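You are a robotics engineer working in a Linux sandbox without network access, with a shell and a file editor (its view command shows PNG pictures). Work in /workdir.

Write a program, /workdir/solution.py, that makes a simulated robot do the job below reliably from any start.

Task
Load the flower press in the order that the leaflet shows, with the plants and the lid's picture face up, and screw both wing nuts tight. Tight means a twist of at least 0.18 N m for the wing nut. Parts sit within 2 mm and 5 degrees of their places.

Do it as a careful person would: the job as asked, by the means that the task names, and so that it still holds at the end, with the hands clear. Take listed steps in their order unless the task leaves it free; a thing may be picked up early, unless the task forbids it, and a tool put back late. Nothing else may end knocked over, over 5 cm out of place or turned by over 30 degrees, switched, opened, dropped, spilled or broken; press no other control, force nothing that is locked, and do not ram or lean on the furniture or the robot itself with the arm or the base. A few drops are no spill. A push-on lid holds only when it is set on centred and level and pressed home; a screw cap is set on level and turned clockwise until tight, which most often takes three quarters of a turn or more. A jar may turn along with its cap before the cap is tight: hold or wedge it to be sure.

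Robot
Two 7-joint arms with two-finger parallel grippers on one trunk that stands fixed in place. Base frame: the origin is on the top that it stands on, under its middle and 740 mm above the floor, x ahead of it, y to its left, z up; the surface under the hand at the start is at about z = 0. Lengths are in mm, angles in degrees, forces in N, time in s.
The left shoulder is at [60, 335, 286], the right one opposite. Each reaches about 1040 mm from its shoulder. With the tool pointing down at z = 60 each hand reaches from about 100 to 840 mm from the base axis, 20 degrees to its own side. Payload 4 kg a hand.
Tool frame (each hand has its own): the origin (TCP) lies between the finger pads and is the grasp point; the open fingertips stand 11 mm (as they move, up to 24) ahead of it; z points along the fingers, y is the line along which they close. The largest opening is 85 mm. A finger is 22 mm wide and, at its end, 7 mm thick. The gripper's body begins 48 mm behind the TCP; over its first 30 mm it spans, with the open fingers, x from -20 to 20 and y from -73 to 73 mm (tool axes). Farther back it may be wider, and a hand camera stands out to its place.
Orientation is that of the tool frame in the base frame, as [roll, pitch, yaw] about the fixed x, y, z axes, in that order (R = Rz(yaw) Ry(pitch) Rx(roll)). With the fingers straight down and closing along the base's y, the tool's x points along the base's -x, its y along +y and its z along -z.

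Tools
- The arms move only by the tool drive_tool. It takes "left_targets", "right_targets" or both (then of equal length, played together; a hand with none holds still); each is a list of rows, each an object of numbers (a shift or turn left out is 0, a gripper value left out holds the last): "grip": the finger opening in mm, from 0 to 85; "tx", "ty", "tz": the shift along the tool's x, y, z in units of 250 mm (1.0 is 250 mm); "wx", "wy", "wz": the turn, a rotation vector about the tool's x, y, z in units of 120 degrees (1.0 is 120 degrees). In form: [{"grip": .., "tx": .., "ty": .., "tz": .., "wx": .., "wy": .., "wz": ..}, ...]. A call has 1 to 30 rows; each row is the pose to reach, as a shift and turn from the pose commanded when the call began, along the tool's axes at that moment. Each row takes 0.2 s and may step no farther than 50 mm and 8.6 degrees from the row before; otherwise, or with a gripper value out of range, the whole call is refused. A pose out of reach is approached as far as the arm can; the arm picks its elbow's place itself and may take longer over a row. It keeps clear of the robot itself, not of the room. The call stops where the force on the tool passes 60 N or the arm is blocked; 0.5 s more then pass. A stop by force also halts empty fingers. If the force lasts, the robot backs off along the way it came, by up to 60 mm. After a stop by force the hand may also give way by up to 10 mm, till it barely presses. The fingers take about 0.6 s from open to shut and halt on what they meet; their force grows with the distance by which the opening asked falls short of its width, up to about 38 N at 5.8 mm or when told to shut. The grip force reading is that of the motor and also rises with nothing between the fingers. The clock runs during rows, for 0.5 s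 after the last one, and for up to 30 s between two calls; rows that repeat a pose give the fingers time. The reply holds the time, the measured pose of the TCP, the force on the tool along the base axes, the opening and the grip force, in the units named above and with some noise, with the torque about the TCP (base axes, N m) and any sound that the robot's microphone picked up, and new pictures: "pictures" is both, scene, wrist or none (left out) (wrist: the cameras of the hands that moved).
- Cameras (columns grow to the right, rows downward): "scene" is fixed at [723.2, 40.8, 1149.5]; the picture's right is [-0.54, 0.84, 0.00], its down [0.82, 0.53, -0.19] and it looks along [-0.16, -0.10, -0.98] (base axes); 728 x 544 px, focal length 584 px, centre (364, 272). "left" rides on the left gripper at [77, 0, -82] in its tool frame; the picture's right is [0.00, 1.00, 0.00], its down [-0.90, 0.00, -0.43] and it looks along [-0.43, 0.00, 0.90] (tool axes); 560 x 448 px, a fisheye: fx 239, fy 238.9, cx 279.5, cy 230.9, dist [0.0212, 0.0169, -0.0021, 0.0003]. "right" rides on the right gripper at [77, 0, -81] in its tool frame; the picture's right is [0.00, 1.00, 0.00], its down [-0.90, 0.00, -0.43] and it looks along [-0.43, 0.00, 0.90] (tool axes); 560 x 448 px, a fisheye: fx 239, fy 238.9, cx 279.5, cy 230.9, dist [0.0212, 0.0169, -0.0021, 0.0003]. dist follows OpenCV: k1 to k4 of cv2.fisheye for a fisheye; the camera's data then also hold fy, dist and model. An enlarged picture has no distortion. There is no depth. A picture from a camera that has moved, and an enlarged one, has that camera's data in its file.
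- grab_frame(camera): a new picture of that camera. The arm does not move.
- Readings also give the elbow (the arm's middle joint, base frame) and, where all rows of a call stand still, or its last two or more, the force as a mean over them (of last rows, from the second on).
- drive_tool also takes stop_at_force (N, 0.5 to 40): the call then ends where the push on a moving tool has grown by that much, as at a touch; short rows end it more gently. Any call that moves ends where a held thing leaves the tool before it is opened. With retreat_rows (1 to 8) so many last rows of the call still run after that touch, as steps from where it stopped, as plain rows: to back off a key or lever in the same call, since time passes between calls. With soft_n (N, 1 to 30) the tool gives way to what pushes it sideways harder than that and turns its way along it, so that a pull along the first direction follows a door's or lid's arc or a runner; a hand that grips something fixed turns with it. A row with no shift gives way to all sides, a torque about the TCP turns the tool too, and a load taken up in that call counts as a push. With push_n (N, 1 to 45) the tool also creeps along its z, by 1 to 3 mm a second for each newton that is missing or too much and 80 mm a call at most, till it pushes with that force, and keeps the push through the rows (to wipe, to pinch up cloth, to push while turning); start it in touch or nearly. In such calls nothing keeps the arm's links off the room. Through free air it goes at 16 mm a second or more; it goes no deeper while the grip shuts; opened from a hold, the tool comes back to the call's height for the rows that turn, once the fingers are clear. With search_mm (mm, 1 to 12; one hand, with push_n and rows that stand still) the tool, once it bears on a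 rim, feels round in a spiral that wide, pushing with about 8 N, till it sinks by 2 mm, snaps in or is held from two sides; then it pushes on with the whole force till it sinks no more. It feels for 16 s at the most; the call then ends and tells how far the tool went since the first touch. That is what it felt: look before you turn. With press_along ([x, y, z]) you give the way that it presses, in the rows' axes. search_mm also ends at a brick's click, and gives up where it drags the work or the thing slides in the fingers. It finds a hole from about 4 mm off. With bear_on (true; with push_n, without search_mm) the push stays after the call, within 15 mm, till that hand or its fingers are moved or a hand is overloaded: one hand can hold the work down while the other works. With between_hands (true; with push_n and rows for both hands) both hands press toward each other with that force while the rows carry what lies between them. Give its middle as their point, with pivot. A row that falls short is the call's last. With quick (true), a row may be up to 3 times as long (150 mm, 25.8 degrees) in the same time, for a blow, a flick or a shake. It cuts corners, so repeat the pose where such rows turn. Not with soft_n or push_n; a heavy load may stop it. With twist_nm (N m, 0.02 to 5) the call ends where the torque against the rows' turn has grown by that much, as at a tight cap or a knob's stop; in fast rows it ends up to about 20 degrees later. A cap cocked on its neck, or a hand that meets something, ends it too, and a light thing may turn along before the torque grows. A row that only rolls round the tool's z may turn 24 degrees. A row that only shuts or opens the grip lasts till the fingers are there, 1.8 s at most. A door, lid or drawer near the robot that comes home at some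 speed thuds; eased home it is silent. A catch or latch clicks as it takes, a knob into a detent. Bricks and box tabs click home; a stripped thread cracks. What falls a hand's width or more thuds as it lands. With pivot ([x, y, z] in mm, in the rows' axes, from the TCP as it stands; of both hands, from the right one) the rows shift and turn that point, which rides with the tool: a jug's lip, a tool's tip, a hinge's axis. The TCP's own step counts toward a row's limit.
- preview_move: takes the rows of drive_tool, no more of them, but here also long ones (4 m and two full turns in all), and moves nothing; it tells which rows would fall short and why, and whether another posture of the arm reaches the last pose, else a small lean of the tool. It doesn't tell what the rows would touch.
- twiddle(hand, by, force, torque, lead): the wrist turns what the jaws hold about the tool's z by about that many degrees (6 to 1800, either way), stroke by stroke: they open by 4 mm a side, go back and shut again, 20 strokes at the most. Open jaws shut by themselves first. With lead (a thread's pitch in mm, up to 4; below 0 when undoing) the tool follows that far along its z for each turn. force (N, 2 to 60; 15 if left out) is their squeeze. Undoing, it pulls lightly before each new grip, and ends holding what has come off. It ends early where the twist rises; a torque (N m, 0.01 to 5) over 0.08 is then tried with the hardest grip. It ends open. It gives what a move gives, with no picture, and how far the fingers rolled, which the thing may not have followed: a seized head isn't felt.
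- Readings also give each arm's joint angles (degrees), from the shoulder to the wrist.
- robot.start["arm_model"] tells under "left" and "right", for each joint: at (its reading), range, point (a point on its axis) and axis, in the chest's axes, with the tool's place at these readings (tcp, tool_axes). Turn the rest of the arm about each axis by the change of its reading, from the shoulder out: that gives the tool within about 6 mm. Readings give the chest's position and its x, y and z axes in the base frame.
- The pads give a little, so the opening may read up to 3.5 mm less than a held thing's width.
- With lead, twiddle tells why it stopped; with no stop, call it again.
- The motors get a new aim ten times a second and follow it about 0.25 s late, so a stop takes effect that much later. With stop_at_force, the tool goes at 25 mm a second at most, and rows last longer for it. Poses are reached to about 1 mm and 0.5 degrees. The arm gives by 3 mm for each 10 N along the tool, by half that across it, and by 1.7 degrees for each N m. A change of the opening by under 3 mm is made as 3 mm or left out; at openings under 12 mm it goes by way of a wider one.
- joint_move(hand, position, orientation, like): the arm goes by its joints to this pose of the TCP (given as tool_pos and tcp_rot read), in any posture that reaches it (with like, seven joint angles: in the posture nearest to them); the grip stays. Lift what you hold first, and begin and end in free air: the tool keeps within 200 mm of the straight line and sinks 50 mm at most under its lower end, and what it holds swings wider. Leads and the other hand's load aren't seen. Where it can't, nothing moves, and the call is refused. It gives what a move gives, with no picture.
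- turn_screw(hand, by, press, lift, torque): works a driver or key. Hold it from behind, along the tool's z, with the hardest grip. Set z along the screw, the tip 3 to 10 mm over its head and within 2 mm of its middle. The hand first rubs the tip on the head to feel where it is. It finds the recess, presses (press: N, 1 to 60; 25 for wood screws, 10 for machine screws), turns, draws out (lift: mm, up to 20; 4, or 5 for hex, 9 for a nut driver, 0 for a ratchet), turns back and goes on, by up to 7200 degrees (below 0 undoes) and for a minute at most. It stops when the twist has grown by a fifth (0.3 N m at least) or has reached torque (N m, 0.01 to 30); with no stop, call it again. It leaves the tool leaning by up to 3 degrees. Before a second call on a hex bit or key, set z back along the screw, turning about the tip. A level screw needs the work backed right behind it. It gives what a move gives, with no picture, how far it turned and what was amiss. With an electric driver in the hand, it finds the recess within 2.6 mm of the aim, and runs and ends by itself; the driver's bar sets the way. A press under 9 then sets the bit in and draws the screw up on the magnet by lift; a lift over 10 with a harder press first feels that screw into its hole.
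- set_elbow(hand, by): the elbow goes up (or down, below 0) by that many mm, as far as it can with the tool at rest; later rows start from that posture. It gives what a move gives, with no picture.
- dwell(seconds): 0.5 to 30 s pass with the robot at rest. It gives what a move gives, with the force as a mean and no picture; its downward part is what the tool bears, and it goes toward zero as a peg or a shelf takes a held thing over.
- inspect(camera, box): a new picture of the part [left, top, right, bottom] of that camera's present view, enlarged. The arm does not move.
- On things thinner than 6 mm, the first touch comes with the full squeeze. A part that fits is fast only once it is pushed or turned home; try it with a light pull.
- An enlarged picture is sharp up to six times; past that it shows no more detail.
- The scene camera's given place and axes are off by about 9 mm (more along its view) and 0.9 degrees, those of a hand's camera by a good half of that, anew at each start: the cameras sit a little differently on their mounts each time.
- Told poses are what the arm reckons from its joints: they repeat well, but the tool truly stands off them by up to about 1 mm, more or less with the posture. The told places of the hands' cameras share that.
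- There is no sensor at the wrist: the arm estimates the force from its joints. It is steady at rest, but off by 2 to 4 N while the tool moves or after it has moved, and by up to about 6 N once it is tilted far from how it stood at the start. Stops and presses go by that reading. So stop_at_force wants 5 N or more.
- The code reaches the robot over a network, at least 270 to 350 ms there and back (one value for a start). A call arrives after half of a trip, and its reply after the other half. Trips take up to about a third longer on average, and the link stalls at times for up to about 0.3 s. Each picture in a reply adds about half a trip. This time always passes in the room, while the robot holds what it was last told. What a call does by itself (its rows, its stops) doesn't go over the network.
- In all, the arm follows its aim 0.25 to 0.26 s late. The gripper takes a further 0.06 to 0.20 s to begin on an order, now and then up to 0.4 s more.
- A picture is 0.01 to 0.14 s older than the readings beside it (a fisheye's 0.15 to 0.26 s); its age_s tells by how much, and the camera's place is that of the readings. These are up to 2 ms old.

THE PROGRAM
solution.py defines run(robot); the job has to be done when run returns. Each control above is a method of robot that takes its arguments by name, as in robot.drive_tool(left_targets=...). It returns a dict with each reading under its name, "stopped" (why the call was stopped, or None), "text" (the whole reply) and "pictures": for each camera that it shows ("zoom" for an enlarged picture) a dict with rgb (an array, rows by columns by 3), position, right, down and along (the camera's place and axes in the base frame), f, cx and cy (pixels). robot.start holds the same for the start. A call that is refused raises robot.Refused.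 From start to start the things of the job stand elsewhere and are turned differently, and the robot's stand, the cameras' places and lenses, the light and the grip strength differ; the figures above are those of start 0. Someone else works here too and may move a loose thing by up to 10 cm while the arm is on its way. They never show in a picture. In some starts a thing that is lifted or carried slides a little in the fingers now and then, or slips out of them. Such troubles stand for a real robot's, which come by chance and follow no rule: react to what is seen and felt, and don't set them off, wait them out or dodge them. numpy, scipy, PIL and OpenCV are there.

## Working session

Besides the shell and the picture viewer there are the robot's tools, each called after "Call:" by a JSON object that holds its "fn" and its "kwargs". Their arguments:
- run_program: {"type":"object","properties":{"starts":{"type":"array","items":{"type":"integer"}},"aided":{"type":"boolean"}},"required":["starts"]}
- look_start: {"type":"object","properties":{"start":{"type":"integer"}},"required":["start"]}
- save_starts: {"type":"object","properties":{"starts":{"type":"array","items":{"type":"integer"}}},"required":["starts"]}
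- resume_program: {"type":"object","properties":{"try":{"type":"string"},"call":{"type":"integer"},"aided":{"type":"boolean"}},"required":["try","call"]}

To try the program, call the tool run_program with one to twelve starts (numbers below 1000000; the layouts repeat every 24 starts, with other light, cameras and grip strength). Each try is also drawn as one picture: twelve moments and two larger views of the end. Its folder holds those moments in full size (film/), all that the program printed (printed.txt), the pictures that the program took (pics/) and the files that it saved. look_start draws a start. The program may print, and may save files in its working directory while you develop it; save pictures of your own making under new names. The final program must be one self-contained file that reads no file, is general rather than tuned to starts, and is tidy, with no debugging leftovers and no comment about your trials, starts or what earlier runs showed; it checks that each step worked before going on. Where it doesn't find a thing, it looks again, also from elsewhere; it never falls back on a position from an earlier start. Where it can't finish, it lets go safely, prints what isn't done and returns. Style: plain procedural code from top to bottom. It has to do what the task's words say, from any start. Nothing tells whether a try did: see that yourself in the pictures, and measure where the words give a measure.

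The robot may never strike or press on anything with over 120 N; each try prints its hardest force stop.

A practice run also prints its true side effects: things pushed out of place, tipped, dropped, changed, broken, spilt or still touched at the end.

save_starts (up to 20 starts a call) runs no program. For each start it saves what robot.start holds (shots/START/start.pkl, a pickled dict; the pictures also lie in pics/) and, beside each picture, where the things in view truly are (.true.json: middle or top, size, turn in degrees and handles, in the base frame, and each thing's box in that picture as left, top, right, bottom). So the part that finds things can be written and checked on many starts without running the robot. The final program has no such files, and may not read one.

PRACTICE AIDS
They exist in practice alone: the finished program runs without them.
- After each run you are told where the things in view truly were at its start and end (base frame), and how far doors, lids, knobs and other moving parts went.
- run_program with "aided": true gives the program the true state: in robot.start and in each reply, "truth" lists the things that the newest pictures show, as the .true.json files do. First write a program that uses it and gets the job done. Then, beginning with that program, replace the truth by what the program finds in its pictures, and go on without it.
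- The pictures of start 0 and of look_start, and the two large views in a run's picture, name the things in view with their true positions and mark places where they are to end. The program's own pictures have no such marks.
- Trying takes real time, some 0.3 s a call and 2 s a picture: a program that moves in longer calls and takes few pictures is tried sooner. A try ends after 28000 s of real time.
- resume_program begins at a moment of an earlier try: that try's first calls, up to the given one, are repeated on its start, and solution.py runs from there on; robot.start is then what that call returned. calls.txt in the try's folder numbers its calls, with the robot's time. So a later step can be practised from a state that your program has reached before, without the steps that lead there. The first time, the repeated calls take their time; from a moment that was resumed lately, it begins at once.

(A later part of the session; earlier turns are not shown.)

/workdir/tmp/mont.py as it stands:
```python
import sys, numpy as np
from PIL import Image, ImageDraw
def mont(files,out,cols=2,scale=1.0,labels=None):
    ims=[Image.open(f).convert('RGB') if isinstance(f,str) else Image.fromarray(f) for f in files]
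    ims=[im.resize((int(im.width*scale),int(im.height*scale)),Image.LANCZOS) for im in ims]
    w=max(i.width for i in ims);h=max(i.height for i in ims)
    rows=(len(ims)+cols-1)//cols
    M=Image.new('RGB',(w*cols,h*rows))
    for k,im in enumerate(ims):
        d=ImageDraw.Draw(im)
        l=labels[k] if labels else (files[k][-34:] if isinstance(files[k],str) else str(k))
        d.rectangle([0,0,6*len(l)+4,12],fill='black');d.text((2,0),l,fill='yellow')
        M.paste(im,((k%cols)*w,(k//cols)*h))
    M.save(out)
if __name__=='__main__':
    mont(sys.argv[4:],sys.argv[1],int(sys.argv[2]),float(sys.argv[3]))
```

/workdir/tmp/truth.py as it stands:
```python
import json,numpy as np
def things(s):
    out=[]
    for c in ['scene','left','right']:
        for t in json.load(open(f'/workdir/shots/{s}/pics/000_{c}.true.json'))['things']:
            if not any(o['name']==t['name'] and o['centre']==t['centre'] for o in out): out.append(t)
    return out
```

Call:
{"fn": "run_program", "kwargs": {"starts": [135,136,137,138,139,140,141,142,143,144,145,146]}}

```text
start 135: the program ran to its end; ended at 1354 s after 700 calls; force stops 0; side effects: none; picture: runs/044_start135/film.png
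truly, at the start (base frame, mm): flower press base middle [488.0, 2.0, 30.0], turned 100.0 degrees; corrugated card middle [467.0, -249.0, 20.0], turned 87.0 degrees; daisy sheet middle [631.0, -257.0, 20.0], turned 87.0 degrees; blotter middle [385.0, -245.0, 20.0], turned 87.0 degrees; corrugated card middle [638.0, 276.0, 20.0], turned 86.0 degrees; fern sheet middle [474.0, 286.0, 20.0], turned 86.0 degrees; blotter middle [556.0, 281.0, 20.0], turned 86.0 degrees; corrugated card middle [549.0, -253.0, 20.0], turned 87.0 degrees; press lid middle [401.0, 252.0, 24.0], turned 99.0 degrees; brass washer middle [587.0, -388.0, 20.0], turned 87.0 degrees; brass washer middle [609.0, 411.0, 20.0], turned 86.0 degrees; wing nut middle [479.0, -385.0, 16.0], turned -5.0 degrees; wing nut middle [534.0, 416.0, 19.0], turned 176.0 degrees; fern sheet board middle [517.0, 311.0, 11.0], turned 86.0 degrees; flower press leaflet middle [210.0, -32.0, 133.0], turned 93.0 degrees; daisy sheet board middle [507.0, -278.0, 11.0], turned 87.0 degrees
truly, at the end (base frame, mm): flower press base middle [493.0, 3.0, 30.0], turned 99.0 degrees; corrugated card middle [493.0, 3.0, 16.0], turned 99.0 degrees; daisy sheet middle [492.0, 2.0, 19.0], turned 98.0 degrees; blotter middle [493.0, 3.0, 22.0], turned 98.0 degrees; corrugated card middle [492.0, 1.0, 36.0], turned 99.0 degrees; fern sheet middle [493.0, 2.0, 29.0], turned 98.0 degrees; blotter middle [494.0, 2.0, 32.0], turned 98.0 degrees; corrugated card middle [493.0, 1.0, 26.0], turned 98.0 degrees; press lid middle [492.0, 2.0, 44.0], turned 99.0 degrees; brass washer middle [505.0, -79.0, 51.0], turned 83.0 degrees; brass washer middle [480.0, 84.0, 51.0], turned 89.0 degrees; wing nut middle [505.0, -79.0, 62.0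], turned -178.0 degrees; wing nut middle [481.0, 84.0, 62.0], turned 74.0 degrees; fern sheet board middle [517.0, 311.0, 11.0], turned 86.0 degrees; daisy sheet board middle [507.0, -278.0, 11.0], turned 88.0 degrees
The press is loaded and both wing nuts are tight.

start 136: the program ran to its end; ended at 1391 s after 755 calls; force stops 0; side effects: none; picture: runs/044_start136/film.png
truly, at the start (base frame, mm): flower press base middle [454.0, -12.0, 30.0], turned 104.0 degrees; corrugated card middle [472.0, -262.0, 20.0], turned 88.0 degrees; daisy sheet middle [636.0, -269.0, 20.0], turned 88.0 degrees; blotter middle [390.0, -259.0, 20.0], turned 88.0 degrees; corrugated card middle [631.0, 280.0, 20.0], turned 92.0 degrees; fern sheet middle [467.0, 273.0, 20.0], turned 92.0 degrees; blotter middle [549.0, 276.0, 20.0], turned 92.0 degrees; corrugated card middle [554.0, -266.0, 20.0], turned 88.0 degrees; press lid middle [385.0, 269.0, 24.0], turned 92.0 degrees; brass washer middle [593.0, -400.0, 20.0], turned 88.0 degrees; brass washer middle [587.0, 411.0, 20.0], turned 92.0 degrees; wing nut middle [480.0, -413.0, 16.0], turned 33.0 degrees; wing nut middle [482.0, 423.0, 15.0], turned 26.0 degrees; fern sheet board middle [507.0, 302.0, 11.0], turned 92.0 degrees; flower press leaflet middle [227.0, 15.0, 133.0], turned 89.0 degrees; daisy sheet board middle [512.0, -291.0, 11.0], turned 88.0 degrees
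truly, at the end (base frame, mm): flower press base middle [455.0, -13.0, 30.0], turned 101.0 degrees; corrugated card middle [456.0, -13.0, 16.0], turned 101.0 degrees; daisy sheet middle [455.0, -14.0, 19.0], turned 101.0 degrees; blotter middle [456.0, -14.0, 22.0], turned 101.0 degrees; corrugated card middle [455.0, -13.0, 36.0], turned 101.0 degrees; fern sheet middle [454.0, -12.0, 29.0], turned 101.0 degrees; blotter middle [456.0, -14.0, 32.0], turned 101.0 degrees; corrugated card middle [455.0, -14.0, 26.0], turned 101.0 degrees; press lid middle [455.0, -13.0, 44.0], turned 101.0 degrees; brass washer middle [471.0, -93.0, 51.0], turned 72.0 degrees; brass washer middle [440.0, 68.0, 51.0], turned 92.0 degrees; wing nut middle [471.0, -93.0, 62.0], turned -142.0 degrees; wing nut middle [439.0, 68.0, 62.0], turned 68.0 degrees; fern sheet board middle [507.0, 302.0, 11.0], turned 92.0 degrees; daisy sheet board middle [512.0, -291.0, 11.0], turned 88.0 degrees
The press is loaded and both wing nuts are tight.

start 137: the program ran to its end; ended at 1499 s after 829 calls; force stops 0; side effects: none; picture: runs/044_start137/film.png
truly, at the start (base frame, mm): flower press base middle [472.0, 65.0, 30.0], turned 80.0 degrees; corrugated card middle [425.0, -246.0, 20.0], turned 94.0 degrees; daisy sheet middle [589.0, -234.0, 20.0], turned 94.0 degrees; blotter middle [343.0, -252.0, 20.0], turned 94.0 degrees; corrugated card middle [578.0, 313.0, 20.0], turned 90.0 degrees; fern sheet middle [414.0, 313.0, 20.0], turned 90.0 degrees; blotter middle [496.0, 313.0, 20.0], turned 90.0 degrees; corrugated card middle [507.0, -240.0, 20.0], turned 94.0 degrees; press lid middle [257.0, 363.0, 12.0], turned 46.0 degrees; brass washer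 middle [561.0, -369.0, 20.0], turned 94.0 degrees; brass washer middle [540.0, 446.0, 20.0], turned 90.0 degrees; wing nut middle [614.0, -364.0, 16.0], turned 59.0 degrees; wing nut middle [488.0, 481.0, 7.0], turned -145.0 degrees; fern sheet board middle [455.0, 340.0, 11.0], turned 90.0 degrees; daisy sheet board middle [468.0, -270.0, 11.0], turned 94.0 degrees; flower press leaflet middle [161.0, 33.0, 133.0], turned 88.0 degrees
truly, at the end (base frame, mm): flower press base middle [444.0, 71.0, 30.0], turned 81.0 degrees; corrugated card middle [444.0, 71.0, 26.0], turned 81.0 degrees; daisy sheet middle [444.0, 71.0, 19.0], turned 81.0 degrees; blotter middle [443.0, 72.0, 22.0], turned 81.0 degrees; corrugated card middle [444.0, 72.0, 36.0], turned 81.0 degrees; fern sheet middle [443.0, 72.0, 29.0], turned 81.0 degrees; blotter middle [444.0, 70.0, 32.0], turned 81.0 degrees; corrugated card middle [444.0, 71.0, 16.0], turned 81.0 degrees; press lid middle [444.0, 72.0, 44.0], turned -99.0 degrees; brass washer middle [430.0, -10.0, 51.0], turned 101.0 degrees; brass washer middle [457.0, 152.0, 51.0], turned 96.0 degrees; wing nut middle [431.0, -10.0, 62.0], turned -152.0 degrees; wing nut middle [457.0, 152.0, 62.0], turned 76.0 degrees; fern sheet board middle [455.0, 340.0, 11.0], turned 90.0 degrees; daisy sheet board middle [468.0, -270.0, 11.0], turned 94.0 degrees
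The press is loaded and both wing nuts are tight.

start 138: the program ran to its end; ended at 1406 s after 727 calls; force stops 0; side effects: none; picture: runs/044_start138/film.png
truly, at the start (base frame, mm): flower press base middle [477.0, -51.0, 30.0], turned 103.0 degrees; corrugated card middle [413.0, -330.0, 20.0], turned 91.0 degrees; daisy sheet middle [577.0, -327.0, 20.0], turned 91.0 degrees; blotter middle [331.0, -331.0, 20.0], turned 91.0 degrees; corrugated card middle [576.0, 209.0, 20.0], turned 88.0 degrees; fern sheet middle [412.0, 214.0, 20.0], turned 88.0 degrees; blotter middle [494.0, 211.0, 20.0], turned 88.0 degrees; corrugated card middle [495.0, -329.0, 20.0], turned 91.0 degrees; press lid middle [262.0, 234.0, 18.0], turned 9.0 degrees; brass washer middle [542.0, -461.0, 20.0], turned 91.0 degrees; brass washer middle [542.0, 343.0, 20.0], turned 88.0 degrees; wing nut middle [623.0, -479.0, 10.0], turned -104.0 degrees; wing nut middle [382.0, 343.0, 15.0], turned 78.0 degrees; fern sheet board middle [454.0, 239.0, 11.0], turned 88.0 degrees; daisy sheet board middle [455.0, -356.0, 11.0], turned 91.0 degrees; flower press leaflet middle [160.0, -33.0, 133.0], turned 89.0 degrees
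truly, at the end (base frame, mm): flower press base middle [482.0, -48.0, 30.0], turned 101.0 degrees; corrugated card middle [483.0, -48.0, 26.0], turned 100.0 degrees; daisy sheet middle [482.0, -49.0, 19.0], turned 100.0 degrees; blotter middle [483.0, -49.0, 22.0], turned 100.0 degrees; corrugated card middle [482.0, -48.0, 36.0], turned 101.0 degrees; fern sheet middle [482.0, -48.0, 29.0], turned 101.0 degrees; blotter middle [483.0, -49.0, 32.0], turned 101.0 degrees; corrugated card middle [482.0, -49.0, 16.0], turned 100.0 degrees; press lid middle [482.0, -48.0, 44.0], turned -79.0 degrees; brass washer middle [497.0, -129.0, 51.0], turned 90.0 degrees; brass washer middle [467.0, 32.0, 51.0], turned 85.0 degrees; wing nut middle [497.0, -129.0, 62.0], turned 24.0 degrees; wing nut middle [467.0, 32.0, 62.0], turned 71.0 degrees; daisy sheet board middle [455.0, -356.0, 11.0], turned 91.0 degrees; fern sheet board middle [454.0, 239.0, 11.0], turned 88.0 degrees
The press is loaded and both wing nuts are tight.

start 139: the program ran to its end; ended at 1420 s after 749 calls; force stops 0; side effects: none; picture: runs/044_start139/film.png
truly, at the start (base frame, mm): flower press base middle [484.0, -3.0, 30.0], turned 88.0 degrees; corrugated card middle [470.0, -285.0, 20.0], turned 94.0 degrees; daisy sheet middle [633.0, -274.0, 20.0], turned 94.0 degrees; blotter middle [388.0, -291.0, 20.0], turned 94.0 degrees; corrugated card middle [628.0, 263.0, 20.0], turned 90.0 degrees; fern sheet middle [464.0, 263.0, 20.0], turned 90.0 degrees; blotter middle [546.0, 263.0, 20.0], turned 90.0 degrees; corrugated card middle [552.0, -280.0, 20.0], turned 94.0 degrees; press lid middle [382.0, 263.0, 24.0], turned 90.0 degrees; brass washer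 middle [604.0, -410.0, 20.0], turned 94.0 degrees; brass washer middle [590.0, 396.0, 20.0], turned 90.0 degrees; wing nut middle [654.0, -414.0, 16.0], turned 55.0 degrees; wing nut middle [463.0, 430.0, 7.0], turned -111.0 degrees; fern sheet board middle [505.0, 290.0, 11.0], turned 90.0 degrees; flower press leaflet middle [219.0, -56.0, 133.0], turned 93.0 degrees; daisy sheet board middle [513.0, -309.0, 11.0], turned 94.0 degrees
truly, at the end (base frame, mm): flower press base middle [486.0, -2.0, 30.0], turned 88.0 degrees; corrugated card middle [486.0, -2.0, 16.0], turned 88.0 degrees; daisy sheet middle [487.0, -2.0, 19.0], turned 88.0 degrees; blotter middle [486.0, -2.0, 22.0], turned 88.0 degrees; corrugated card middle [487.0, -2.0, 36.0], turned 88.0 degrees; fern sheet middle [486.0, -2.0, 29.0], turned 88.0 degrees; blotter middle [486.0, -3.0, 32.0], turned 88.0 degrees; corrugated card middle [486.0, -3.0, 26.0], turned 88.0 degrees; press lid middle [487.0, -2.0, 44.0], turned 88.0 degrees; brass washer middle [484.0, -84.0, 51.0], turned 94.0 degrees; brass washer middle [489.0, 80.0, 51.0], turned 83.0 degrees; wing nut middle [483.0, -84.0, 62.0], turned -152.0 degrees; wing nut middle [489.0, 80.0, 62.0], turned 77.0 degrees; daisy sheet board middle [513.0, -309.0, 11.0], turned 94.0 degrees; fern sheet board middle [505.0, 287.0, 11.0], turned 90.0 degrees
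The press is loaded and both wing nuts are tight.

start 140: the program ran to its end; ended at 1305 s after 725 calls; force stops 0; side effects: none; picture: runs/044_start140/film.png
truly, at the start (base frame, mm): flower press base middle [479.0, -8.0, 30.0], turned 96.0 degrees; corrugated card middle [474.0, -266.0, 20.0], turned 91.0 degrees; daisy sheet middle [638.0, -264.0, 20.0], turned 91.0 degrees; blotter middle [392.0, -267.0, 20.0], turned 91.0 degrees; corrugated card middle [631.0, 265.0, 20.0], turned 92.0 degrees; fern sheet middle [467.0, 260.0, 20.0], turned 92.0 degrees; blotter middle [549.0, 262.0, 20.0], turned 92.0 degrees; corrugated card middle [556.0, -265.0, 20.0], turned 91.0 degrees; press lid middle [385.0, 257.0, 24.0], turned 92.0 degrees; brass washer middle [601.0, -397.0, 20.0], turned 91.0 degrees; brass washer middle [589.0, 397.0, 20.0], turned 92.0 degrees; wing nut middle [514.0, -434.0, 6.0], turned 20.0 degrees; wing nut middle [432.0, 399.0, 16.0], turned 127.0 degrees; fern sheet board middle [507.0, 288.0, 11.0], turned 92.0 degrees; flower press leaflet middle [207.0, -35.0, 133.0], turned 88.0 degrees; daisy sheet board middle [515.0, -292.0, 11.0], turned 91.0 degrees
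truly, at the end (base frame, mm): flower press base middle [488.0, -6.0, 30.0], turned 94.0 degrees; corrugated card middle [488.0, -6.0, 16.0], turned 95.0 degrees; daisy sheet middle [488.0, -7.0, 19.0], turned 95.0 degrees; blotter middle [488.0, -7.0, 22.0], turned 94.0 degrees; corrugated card middle [488.0, -6.0, 36.0], turned 95.0 degrees; fern sheet middle [487.0, -5.0, 29.0], turned 94.0 degrees; blotter middle [487.0, -6.0, 32.0], turned 94.0 degrees; corrugated card middle [488.0, -7.0, 26.0], turned 94.0 degrees; press lid middle [488.0, -7.0, 44.0], turned 95.0 degrees; brass washer middle [495.0, -88.0, 51.0], turned 90.0 degrees; brass washer middle [481.0, 75.0, 51.0], turned 92.0 degrees; wing nut middle [494.0, -88.0, 62.0], turned -168.0 degrees; wing nut middle [481.0, 76.0, 62.0], turned 63.0 degrees; daisy sheet board middle [515.0, -292.0, 11.0], turned 91.0 degrees; fern sheet board middle [507.0, 288.0, 11.0], turned 92.0 degrees
The press is loaded and both wing nuts are tight.

start 141: the program ran to its end; ended at 1340 s after 702 calls; force stops 0; side effects: none; picture: runs/044_start141/film.png
truly, at the start (base frame, mm): flower press base middle [480.0, -34.0, 30.0], turned 85.0 degrees; corrugated card middle [422.0, -323.0, 20.0], turned 90.0 degrees; daisy sheet middle [586.0, -323.0, 20.0], turned 90.0 degrees; blotter middle [340.0, -323.0, 20.0], turned 90.0 degrees; corrugated card middle [577.0, 210.0, 20.0], turned 91.0 degrees; fern sheet middle [413.0, 207.0, 20.0], turned 91.0 degrees; blotter middle [495.0, 208.0, 20.0], turned 91.0 degrees; corrugated card middle [504.0, -323.0, 20.0], turned 90.0 degrees; press lid middle [284.0, 244.0, 20.0], turned 6.0 degrees; brass washer middle [548.0, -456.0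, 20.0], turned 90.0 degrees; brass washer middle [537.0, 342.0, 20.0], turned 91.0 degrees; wing nut middle [511.0, -452.0, 16.0], turned -148.0 degrees; wing nut middle [417.0, 359.0, 15.0], turned 26.0 degrees; fern sheet board middle [454.0, 234.0, 11.0], turned 91.0 degrees; daisy sheet board middle [463.0, -350.0, 11.0], turned 90.0 degrees; flower press leaflet middle [159.0, -50.0, 133.0], turned 89.0 degrees
truly, at the end (base frame, mm): flower press base middle [484.0, -33.0, 30.0], turned 82.0 degrees; corrugated card middle [484.0, -33.0, 26.0], turned 82.0 degrees; daisy sheet middle [484.0, -34.0, 19.0], turned 82.0 degrees; blotter middle [484.0, -34.0, 22.0], turned 82.0 degrees; corrugated card middle [484.0, -34.0, 36.0], turned 83.0 degrees; fern sheet middle [484.0, -33.0, 29.0], turned 82.0 degrees; blotter middle [483.0, -34.0, 32.0], turned 82.0 degrees; corrugated card middle [484.0, -33.0, 16.0], turned 82.0 degrees; press lid middle [484.0, -33.0, 44.0], turned -97.0 degrees; brass washer middle [473.0, -114.0, 51.0], turned 87.0 degrees; brass washer middle [494.0, 48.0, 51.0], turned 89.0 degrees; wing nut middle [473.0, -114.0, 62.0], turned -146.0 degrees; wing nut middle [495.0, 48.0, 62.0], turned 82.0 degrees; daisy sheet board middle [463.0, -350.0, 11.0], turned 90.0 degrees; fern sheet board middle [455.0, 235.0, 11.0], turned 91.0 degrees
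The press is loaded and both wing nuts are tight.

start 142: the program ran to its end; ended at 806 s after 516 calls; force stops 0; side effects: none; picture: runs/044_start142/film.png
truly, at the start (base frame, mm): flower press base middle [461.0, 22.0, 30.0], turned 81.0 degrees; corrugated card middle [464.0, -263.0, 20.0], turned 90.0 degrees; daisy sheet middle [628.0, -263.0, 20.0], turned 90.0 degrees; blotter middle [382.0, -263.0, 20.0], turned 90.0 degrees; corrugated card middle [628.0, 263.0, 20.0], turned 90.0 degrees; fern sheet middle [464.0, 263.0, 20.0], turned 90.0 degrees; blotter middle [546.0, 263.0, 20.0], turned 90.0 degrees; corrugated card middle [546.0, -263.0, 20.0], turned 90.0 degrees; press lid middle [404.0, 273.0, 22.0], turned 90.0 degrees; brass washer middle [590.0, -396.0, 20.0], turned 90.0 degrees; brass washer middle [590.0, 396.0, 20.0], turned 90.0 degrees; wing nut middle [453.0, -450.0, 7.0], turned 110.0 degrees; wing nut middle [433.0, 426.0, 7.0], turned 20.0 degrees; fern sheet board middle [505.0, 290.0, 11.0], turned 90.0 degrees; daisy sheet board middle [505.0, -290.0, 11.0], turned 90.0 degrees; flower press leaflet middle [224.0, 12.0, 133.0], turned 89.0 degrees
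truly, at the end (base frame, mm): flower press base middle [431.0, 27.0, 30.0], turned 82.0 degrees; corrugated card middle [431.0, 27.0, 16.0], turned 82.0 degrees; daisy sheet middle [431.0, 27.0, 19.0], turned 81.0 degrees; blotter middle [422.0, -258.0, 15.0], turned 90.0 degrees; corrugated card middle [431.0, 26.0, 26.0], turned 82.0 degrees; fern sheet middle [431.0, 27.0, 29.0], turned 82.0 degrees; blotter middle [431.0, 27.0, 22.0], turned 82.0 degrees; corrugated card middle [546.0, -263.0, 20.0], turned 90.0 degrees; press lid middle [404.0, 273.0, 22.0], turned 90.0 degrees; brass washer middle [590.0, -396.0, 20.0], turned 90.0 degrees; brass washer middle [590.0, 396.0, 20.0], turned 90.0 degrees; wing nut middle [453.0, -450.0, 7.0], turned 110.0 degrees; wing nut middle [433.0, 426.0, 7.0], turned 20.0 degrees; fern sheet board middle [505.0, 290.0, 11.0], turned 90.0 degrees; daisy sheet board middle [505.0, -290.0, 11.0], turned 90.0 degrees
Not done: blotter, card, lid, left washer, right washer, left nut, right nut, last check of the nuts.

start 143: the program ran to its end; ended at 1485 s after 800 calls; force stops 0; side effects: none; picture: runs/044_start143/film.png
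truly, at the start (base frame, mm): flower press base middle [490.0, 21.0, 30.0], turned 104.0 degrees; corrugated card middle [472.0, -264.0, 20.0], turned 90.0 degrees; daisy sheet middle [636.0, -265.0, 20.0], turned 90.0 degrees; blotter middle [390.0, -264.0, 20.0], turned 90.0 degrees; corrugated card middle [628.0, 263.0, 20.0], turned 90.0 degrees; fern sheet middle [464.0, 263.0, 20.0], turned 90.0 degrees; blotter middle [546.0, 263.0, 20.0], turned 90.0 degrees; corrugated card middle [554.0, -265.0, 20.0], turned 90.0 degrees; press lid middle [343.0, 316.0, 19.0], turned -132.0 degrees; brass washer middle [598.0, -398.0, 20.0], turned 90.0 degrees; brass washer middle [590.0, 396.0, 20.0], turned 90.0 degrees; wing nut middle [669.0, -430.0, 7.0], turned 104.0 degrees; wing nut middle [515.0, 396.0, 19.0], turned -180.0 degrees; fern sheet board middle [505.0, 290.0, 11.0], turned 90.0 degrees; daisy sheet board middle [513.0, -291.0, 11.0], turned 90.0 degrees; flower press leaflet middle [212.0, -30.0, 133.0], turned 91.0 degrees
truly, at the end (base frame, mm): flower press base middle [490.0, 22.0, 30.0], turned 100.0 degrees; corrugated card middle [490.0, 22.0, 16.0], turned 100.0 degrees; daisy sheet middle [491.0, 23.0, 19.0], turned 100.0 degrees; blotter middle [490.0, 22.0, 22.0], turned 100.0 degrees; corrugated card middle [490.0, 23.0, 36.0], turned 100.0 degrees; fern sheet middle [490.0, 22.0, 29.0], turned 99.0 degrees; blotter middle [491.0, 22.0, 32.0], turned 100.0 degrees; corrugated card middle [490.0, 22.0, 26.0], turned 100.0 degrees; press lid middle [490.0, 22.0, 44.0], turned 100.0 degrees; brass washer middle [503.0, -59.0, 51.0], turned 85.0 degrees; brass washer middle [476.0, 103.0, 51.0], turned 85.0 degrees; wing nut middle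 [504.0, -59.0, 62.0], turned -149.0 degrees; wing nut middle [476.0, 103.0, 62.0], turned 73.0 degrees; fern sheet board middle [505.0, 290.0, 11.0], turned 90.0 degrees; daisy sheet board middle [513.0, -290.0, 11.0], turned 90.0 degrees
The press is loaded and both wing nuts are tight.

start 144: the program ran to its end; ended at 1335 s after 704 calls; force stops 0; side effects: none; picture: runs/044_start144/film.png
truly, at the start (base frame, mm): flower press base middle [468.0, -55.0, 30.0], turned 116.0 degrees; corrugated card middle [422.0, -333.0, 20.0], turned 97.0 degrees; daisy sheet middle [585.0, -314.0, 20.0], turned 97.0 degrees; blotter middle [340.0, -342.0, 20.0], turned 97.0 degrees; corrugated card middle [585.0, 234.0, 20.0], turned 86.0 degrees; fern sheet middle [421.0, 244.0, 20.0], turned 86.0 degrees; blotter middle [503.0, 239.0, 20.0], turned 86.0 degrees; corrugated card middle [503.0, -323.0, 20.0], turned 97.0 degrees; press lid middle [284.0, 298.0, 18.0], turned 139.0 degrees; brass washer middle [562.0, -450.0, 20.0], turned 97.0 degrees; brass washer middle [556.0, 369.0, 20.0], turned 86.0 degrees; wing nut middle [489.0, -480.0, 16.0], turned 7.0 degrees; wing nut middle [400.0, 372.0, 15.0], turned -31.0 degrees; daisy sheet board middle [465.0, -355.0, 11.0], turned 97.0 degrees; fern sheet board middle [464.0, 269.0, 11.0], turned 86.0 degrees; flower press leaflet middle [162.0, -49.0, 133.0], turned 91.0 degrees
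truly, at the end (base frame, mm): flower press base middle [468.0, -55.0, 30.0], turned 113.0 degrees; corrugated card middle [469.0, -56.0, 26.0], turned 113.0 degrees; daisy sheet middle [469.0, -55.0, 19.0], turned 113.0 degrees; blotter middle [469.0, -56.0, 22.0], turned 113.0 degrees; corrugated card middle [468.0, -55.0, 36.0], turned 113.0 degrees; fern sheet middle [468.0, -56.0, 29.0], turned 113.0 degrees; blotter middle [469.0, -55.0, 32.0], turned 113.0 degrees; corrugated card middle [468.0, -56.0, 16.0], turned 113.0 degrees; press lid middle [468.0, -55.0, 44.0], turned 113.0 degrees; brass washer middle [500.0, -131.0, 51.0], turned 95.0 degrees; brass washer middle [437.0, 20.0, 51.0], turned 81.0 degrees; wing nut middle [500.0, -131.0, 62.0], turned -151.0 degrees; wing nut middle [436.0, 20.0, 62.0], turned 75.0 degrees; daisy sheet board middle [466.0, -355.0, 11.0], turned 97.0 degrees; fern sheet board middle [464.0, 269.0, 11.0], turned 86.0 degrees
The press is loaded and both wing nuts are tight.

start 145: the program ran to its end; ended at 1303 s after 702 calls; force stops 0; side effects: none; picture: runs/044_start145/film.png
truly, at the start (base frame, mm): flower press base middle [481.0, 34.0, 30.0], turned 105.0 degrees; corrugated card middle [467.0, -262.0, 20.0], turned 90.0 degrees; daisy sheet middle [631.0, -263.0, 20.0], turned 90.0 degrees; blotter middle [385.0, -262.0, 20.0], turned 90.0 degrees; corrugated card middle [628.0, 263.0, 20.0], turned 90.0 degrees; fern sheet middle [464.0, 263.0, 20.0], turned 90.0 degrees; blotter middle [546.0, 263.0, 20.0], turned 90.0 degrees; corrugated card middle [549.0, -262.0, 20.0], turned 90.0 degrees; press lid middle [382.0, 263.0, 24.0], turned 90.0 degrees; brass washer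 middle [592.0, -396.0, 20.0], turned 90.0 degrees; brass washer middle [590.0, 396.0, 20.0], turned 90.0 degrees; wing nut middle [517.0, -395.0, 19.0], turned 180.0 degrees; wing nut middle [420.0, 401.0, 16.0], turned 158.0 degrees; flower press leaflet middle [226.0, -72.0, 133.0], turned 92.0 degrees; daisy sheet board middle [508.0, -289.0, 11.0], turned 90.0 degrees; fern sheet board middle [505.0, 290.0, 11.0], turned 90.0 degrees
truly, at the end (base frame, mm): flower press base middle [487.0, 34.0, 30.0], turned 102.0 degrees; corrugated card middle [487.0, 34.0, 16.0], turned 101.0 degrees; daisy sheet middle [488.0, 34.0, 19.0], turned 102.0 degrees; blotter middle [487.0, 34.0, 22.0], turned 101.0 degrees; corrugated card middle [487.0, 34.0, 36.0], turned 102.0 degrees; fern sheet middle [486.0, 34.0, 29.0], turned 102.0 degrees; blotter middle [487.0, 34.0, 32.0], turned 101.0 degrees; corrugated card middle [487.0, 34.0, 26.0], turned 101.0 degrees; press lid middle [487.0, 34.0, 44.0], turned 102.0 degrees; brass washer middle [503.0, -46.0, 51.0], turned 87.0 degrees; brass washer middle [470.0, 114.0, 51.0], turned 87.0 degrees; wing nut middle [503.0, -46.0, 62.0], turned 30.0 degrees; wing nut middle [470.0, 115.0, 62.0], turned 75.0 degrees; fern sheet board middle [505.0, 290.0, 11.0], turned 90.0 degrees; daisy sheet board middle [508.0, -290.0, 11.0], turned 90.0 degrees
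The press is loaded and both wing nuts are tight.

start 146: the program ran to its end; ended at 1314 s after 690 calls; force stops 0; side effects: none; picture: runs/044_start146/film.png
truly, at the start (base frame, mm): flower press base middle [494.0, 1.0, 30.0], turned 78.0 degrees; corrugated card middle [469.0, -275.0, 20.0], turned 90.0 degrees; daisy sheet middle [633.0, -276.0, 20.0], turned 90.0 degrees; blotter middle [387.0, -275.0, 20.0], turned 90.0 degrees; corrugated card middle [628.0, 263.0, 20.0], turned 90.0 degrees; fern sheet middle [464.0, 263.0, 20.0], turned 90.0 degrees; blotter middle [546.0, 263.0, 20.0], turned 90.0 degrees; corrugated card middle [551.0, -275.0, 20.0], turned 90.0 degrees; press lid middle [382.0, 263.0, 24.0], turned 90.0 degrees; brass washer middle [594.0, -409.0, 20.0], turned 90.0 degrees; brass washer middle [590.0, 396.0, 20.0], turned 90.0 degrees; wing nut middle [477.0, -417.0, 16.0], turned -62.0 degrees; wing nut middle [545.0, 392.0, 16.0], turned -146.0 degrees; fern sheet board middle [505.0, 290.0, 11.0], turned 90.0 degrees; flower press leaflet middle [212.0, 8.0, 133.0], turned 90.0 degrees; daisy sheet board middle [510.0, -302.0, 11.0], turned 90.0 degrees
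truly, at the end (base frame, mm): flower press base middle [498.0, 1.0, 30.0], turned 77.0 degrees; corrugated card middle [498.0, 2.0, 16.0], turned 77.0 degrees; daisy sheet middle [499.0, 1.0, 19.0], turned 77.0 degrees; blotter middle [498.0, 1.0, 22.0], turned 77.0 degrees; corrugated card middle [498.0, 1.0, 36.0], turned 78.0 degrees; fern sheet middle [499.0, 0.0, 29.0], turned 77.0 degrees; blotter middle [498.0, 0.0, 32.0], turned 77.0 degrees; corrugated card middle [499.0, 1.0, 26.0], turned 77.0 degrees; press lid middle [498.0, 1.0, 44.0], turned 78.0 degrees; brass washer middle [481.0, -79.0, 51.0], turned 90.0 degrees; brass washer middle [516.0, 81.0, 51.0], turned 91.0 degrees; wing nut middle [480.0, -79.0, 62.0], turned -137.0 degrees; wing nut middle [516.0, 81.0, 62.0], turned 77.0 degrees; daisy sheet board middle [510.0, -302.0, 11.0], turned 90.0 degrees; fern sheet board middle [505.0, 290.0, 11.0], turned 90.0 degrees
The press is loaded and both wing nuts are tight.
```

View /workdir/runs/044_start142/film.png

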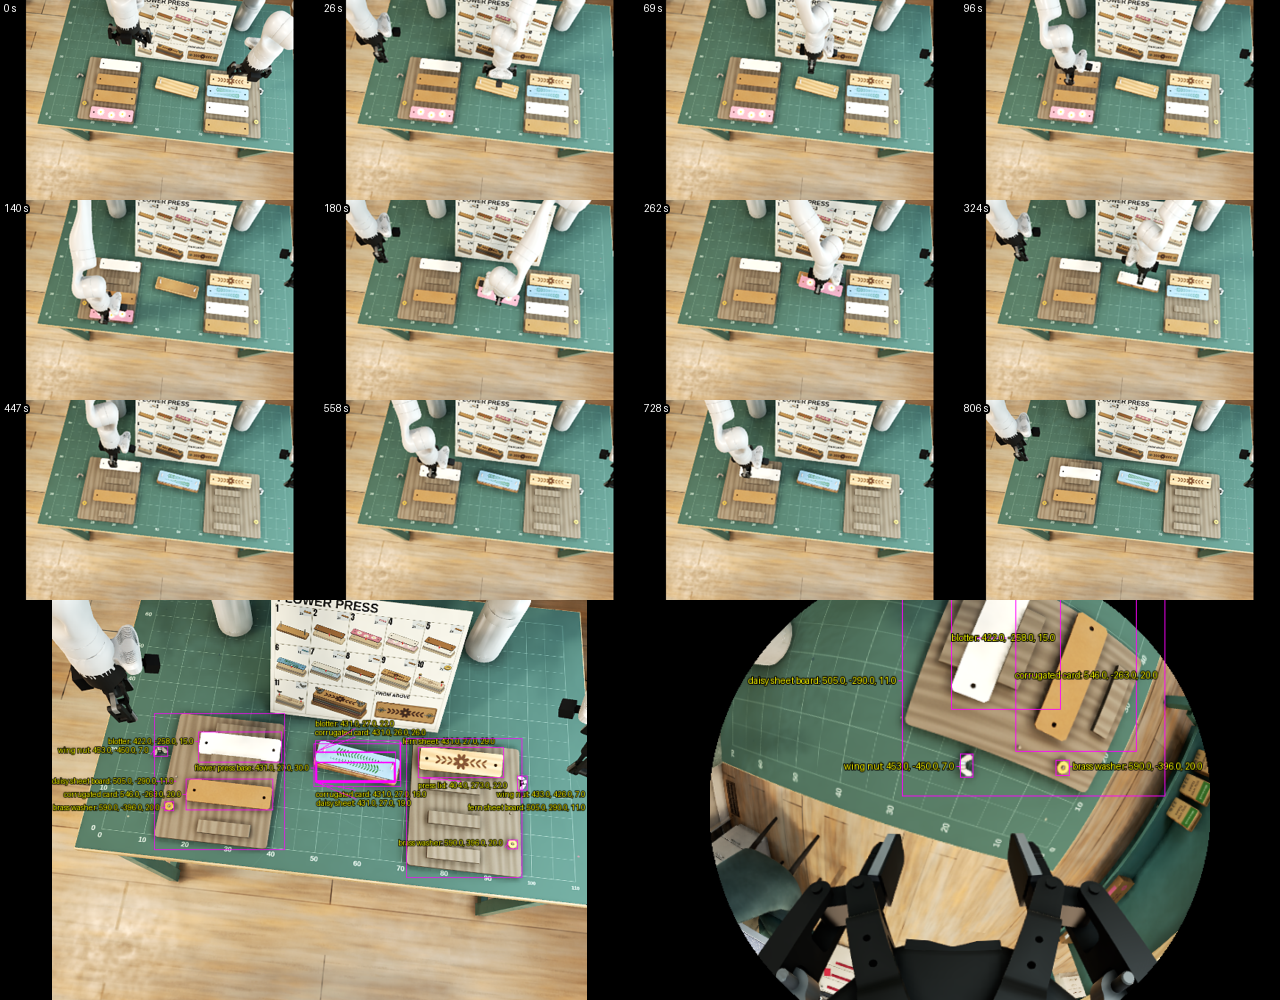

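```bash
cd /workdir && ls runs/044_start142 && ls runs/044_start142/pics | grep -c png && ls runs/044_start142/pics | grep png | tr '\n' ' ' | cut -c1-3500; cat tmp/t7.py; cat tmp/dev.py | head -60
```

```text
calls.txt
film
film.png
pics
printed.txt
solution.py
188
000_left.png 000_right.png 000_scene.png 005_left.png 008_left.png 010_left.png 013_left.png 015_left.png 019_left.png 022_left.png 024_zoom.png 027_zoom.png 029_zoom.png 031_zoom.png 035_right.png 038_right.png 040_right.png 043_right.png 045_right.png 048_right.png 050_zoom.png 053_zoom.png 055_zoom.png 057_zoom.png 060_right.png 062_right.png 063_zoom.png 065_zoom.png 066_zoom.png 067_zoom.png 070_right.png 071_zoom.png 077_right.png 082_zoom.png 084_zoom.png 085_right.png 086_zoom.png 087_zoom.png 097_right.png 101_zoom.png 103_zoom.png 104_zoom.png 106_right.png 107_zoom.png 112_right.png 117_zoom.png 120_right.png 123_right.png 124_zoom.png 126_zoom.png 127_zoom.png 128_zoom.png 129_zoom.png 130_zoom.png 134_left.png 135_zoom.png 137_zoom.png 143_zoom.png 156_left.png 158_left.png 159_zoom.png 161_zoom.png 162_zoom.png 163_zoom.png 164_zoom.png 165_zoom.png 168_right.png 169_zoom.png 176_right.png 180_zoom.png 183_zoom.png 184_right.png 185_zoom.png 186_zoom.png 194_right.png 199_zoom.png 200_zoom.png 201_zoom.png 204_left.png 205_zoom.png 213_left.png 217_zoom.png 219_zoom.png 221_left.png 222_zoom.png 223_zoom.png 230_left.png 235_zoom.png 236_zoom.png 237_zoom.png 239_left.png 240_zoom.png 246_left.png 251_zoom.png 253_zoom.png 254_left.png 255_zoom.png 256_zoom.png 261_left.png 266_zoom.png 267_zoom.png 268_zoom.png 270_left.png 271_zoom.png 279_left.png 280_zoom.png 286_left.png 290_zoom.png 293_zoom.png 294_left.png 295_zoom.png 296_zoom.png 304_left.png 308_zoom.png 309_zoom.png 310_zoom.png 313_left.png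 315_left.png 318_right.png 320_right.png 321_zoom.png 322_zoom.png 324_right.png 325_zoom.png 333_right.png 338_right.png 340_right.png 341_zoom.png 343_zoom.png 344_zoom.png 345_zoom.png 347_right.png 348_zoom.png 352_right.png 357_right.png 358_zoom.png 365_right.png 370_right.png 371_zoom.png 379_right.png 384_right.png 385_zoom.png 390_right.png 396_right.png 397_zoom.png 401_right.png 405_right.png 406_zoom.png 411_right.png 417_right.png 418_zoom.png 424_right.png 428_right.png 429_zoom.png 434_right.png 440_right.png 441_zoom.png 446_right.png 450_right.png 451_zoom.png 458_right.png 464_right.png 465_zoom.png 470_right.png 474_right.png 475_zoom.png 480_right.png 485_right.png 486_zoom.png 494_right.png 499_right.png 500_zoom.png 505_right.png 510_right.png 511_zoom.png 517_right.png 522_right.png 523_zoom.png 528_right.png 533_right.png 534_zoom.png 541_right.png 545_right.png 546_zoom.png 551_right.png 555_right.png 556_zoom.png 563_right.png 
from dev import *
K=load(sys.argv[1]); ims=[];lab=[]
lo,hi=int(sys.argv[2]),int(sys.argv[3])
for i,k in enumerate(K):
    if not lo<=k[1]<=hi: continue
    if len(sys.argv)>6 and k[0] not in sys.argv[6].split(','): continue
    a=use(k)
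    if k[0]=='bolt':
        ims.append(dots(a[0],bolt_edges(a[2],camera_pose(a[0])[0])[0])); lab.append(f'{k[0]} #{k[1]}'); continue
    for t in a:
        for v in (t if isinstance(t,list) else [t]):
            if isinstance(v,dict) and 'rgb' in v: ims.append(u8(v)); lab.append(f'{k[0]} #{k[1]}')
mont(ims,'tmp/m.png',int(sys.argv[4]),float(sys.argv[5]),lab)
import glob,sys,json,pickle,os
sys.path.insert(0,'/workdir/tmp')
from mont import mont
from truth import things
from PIL import Image
import numpy as np
np.set_printoptions(suppress=True,linewidth=200,precision=2)
src=''.join(open(f).read() for f in sorted(glob.glob('/workdir/parts/*.py')))
open('/workdir/tmp/_all.py','w').write(src)
exec(compile(src,'/workdir/tmp/_all.py','exec'))
state['mount']={h:np.zeros(6) for h in ('left','right','scene')}
state['models']={k:part_model(k) for k in MIDDLE}
def loadpic(path,hand):
    d=json.load(open(path[:-4]+'.json')); d['rgb']=np.array(Image.open(path).convert('RGB'))
    return make_view(d,hand)
def dots(v,P,img=None,col=(255,0,0),r=.9):
    img=v['rgb'].astype(np.uint8).copy() if img is None else img
    for u in project(v,np.atleast_2d(P)):
        if np.all(np.abs(u)<2000): cv2.circle(img,(int(round(u[0]*16)),int(round(u[1]*16))),int(16*r),col,-1,cv2.LINE_AA,4)
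    return img
def say(*a): print(*[round(float(x),2) if isinstance(x,(float,np.floating)) else x for x in a])
def keep(*a): pass
def load(run):
    d='/workdir/runs/'+run
    seat,K=pickle.load(open(d+'/keep.pkl','rb')); state['seat']=seat
    return K
def big(t):
    if isinstance(t,dict) and 'rgb' in t: return dict(t,rgb=cv2.imdecode(t['rgb'],1).astype(np.float32))
    if isinstance(t,list): return [big(u) for u in t]
    return t
def use(k):
    state['mount']=k[2]; return [big(t) for t in k[3]]
def u8(v): return np.clip(v['rgb'] if isinstance(v,dict) else v,0,255).astype(np.uint8)
```

```bash
cd /workdir && cat > tmp/t9.py <<'E'
import sys,glob,os
sys.path.insert(0,'/workdir/tmp')
from mont import mont
from PIL import Image
import numpy as np
run,lo,hi,cols,sc=sys.argv[1],int(sys.argv[2]),int(sys.argv[3]),int(sys.argv[4]),float(sys.argv[5])
fs=[f for f in sorted(glob.glob(f'/workdir/runs/{run}/pics/*.png')) if lo<=int(os.path.basename(f)[:3])<=hi and (len(sys.argv)<7 or sys.argv[6] in f)]
mont([np.array(Image.open(f).convert('RGB').resize((560,448))) for f in fs],'/workdir/tmp/m.png',cols,sc,[os.path.basename(f) for f in fs])
E
python3 tmp/t9.py 044_start142 318 401 5 0.6; head -c 600 runs/044_start142/calls.txt; sed -n 268,320p runs/044_start142/calls.txt | cut -c1-140
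```

```text
1 2.7 s drive_tool
2 5.7 s set_elbow
3 8.2 s drive_tool
4 8.5 s grab_frame
5 11.6 s drive_tool
6 11.9 s grab_frame
7 14.2 s drive_tool
8 14.5 s grab_frame
9 18.7 s drive_tool
10 19.0 s grab_frame
11 23.1 s drive_tool
12 23.4 s grab_frame
13 25.9 s set_elbow
14 29.4 s drive_tool
15 29.7 s grab_frame
16 32.4 s drive_tool
17 32.8 s grab_frame
18 35.3 s drive_tool
19 35.6 s inspect
20 37.6 s drive_tool
21 37.9 s inspect
22 39.9 s drive_tool
23 40.2 s inspect
24 42.0 s drive_tool
25 42.3 s inspect
26 46.1 s drive_tool
27 49.5 s drive_tool
28 49.9 s grab_frame
29 52.3 s drive_tool
30 52.6 s grab_fra268 417.4 s drive_tool
269 419.3 s drive_tool
270 419.6 s inspect
271 420.1 s inspect
272 420.8 s inspect
273 424.3 s drive_tool
274 424.6 s grab_frame
275 426.2 s drive_tool
276 426.5 s grab_frame
277 433.1 s drive_tool
278 435.9 s drive_tool
279 436.2 s grab_frame
280 437.8 s drive_tool
281 438.1 s grab_frame
282 441.1 s inspect
283 441.6 s inspect
284 445.2 s drive_tool
285 445.6 s grab_frame
286 446.8 s inspect
287 448.6 s drive_tool
288 449.8 s drive_tool
289 451.0 s drive_tool
290 452.3 s drive_tool
291 453.5 s drive_tool
292 455.3 s drive_tool
293 455.6 s grab_frame
294 457.4 s drive_tool
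295 458.8 s drive_tool
296 460.8 s drive_tool
297 464.4 s drive_tool
298 464.7 s grab_frame
299 466.3 s drive_tool
300 466.6 s grab_frame
301 475.6 s inspect
302 476.1 s inspect
303 476.6 s inspect
304 477.1 s inspect
305 480.7 s drive_tool
306 481.0 s grab_frame
307 482.2 s inspect
308 484.1 s drive_tool
309 485.5 s drive_tool
310 487.6 s drive_tool
311 487.9 s grab_frame
312 489.3 s drive_tool
313 491.1 s drive_tool
314 494.7 s drive_tool
315 498.1 s drive_tool
316 498.4 s grab_frame
317 500.0 s inspect
318 501.9 s drive_tool
319 503.1 s drive_tool
320 504.3 s drive_tool
```

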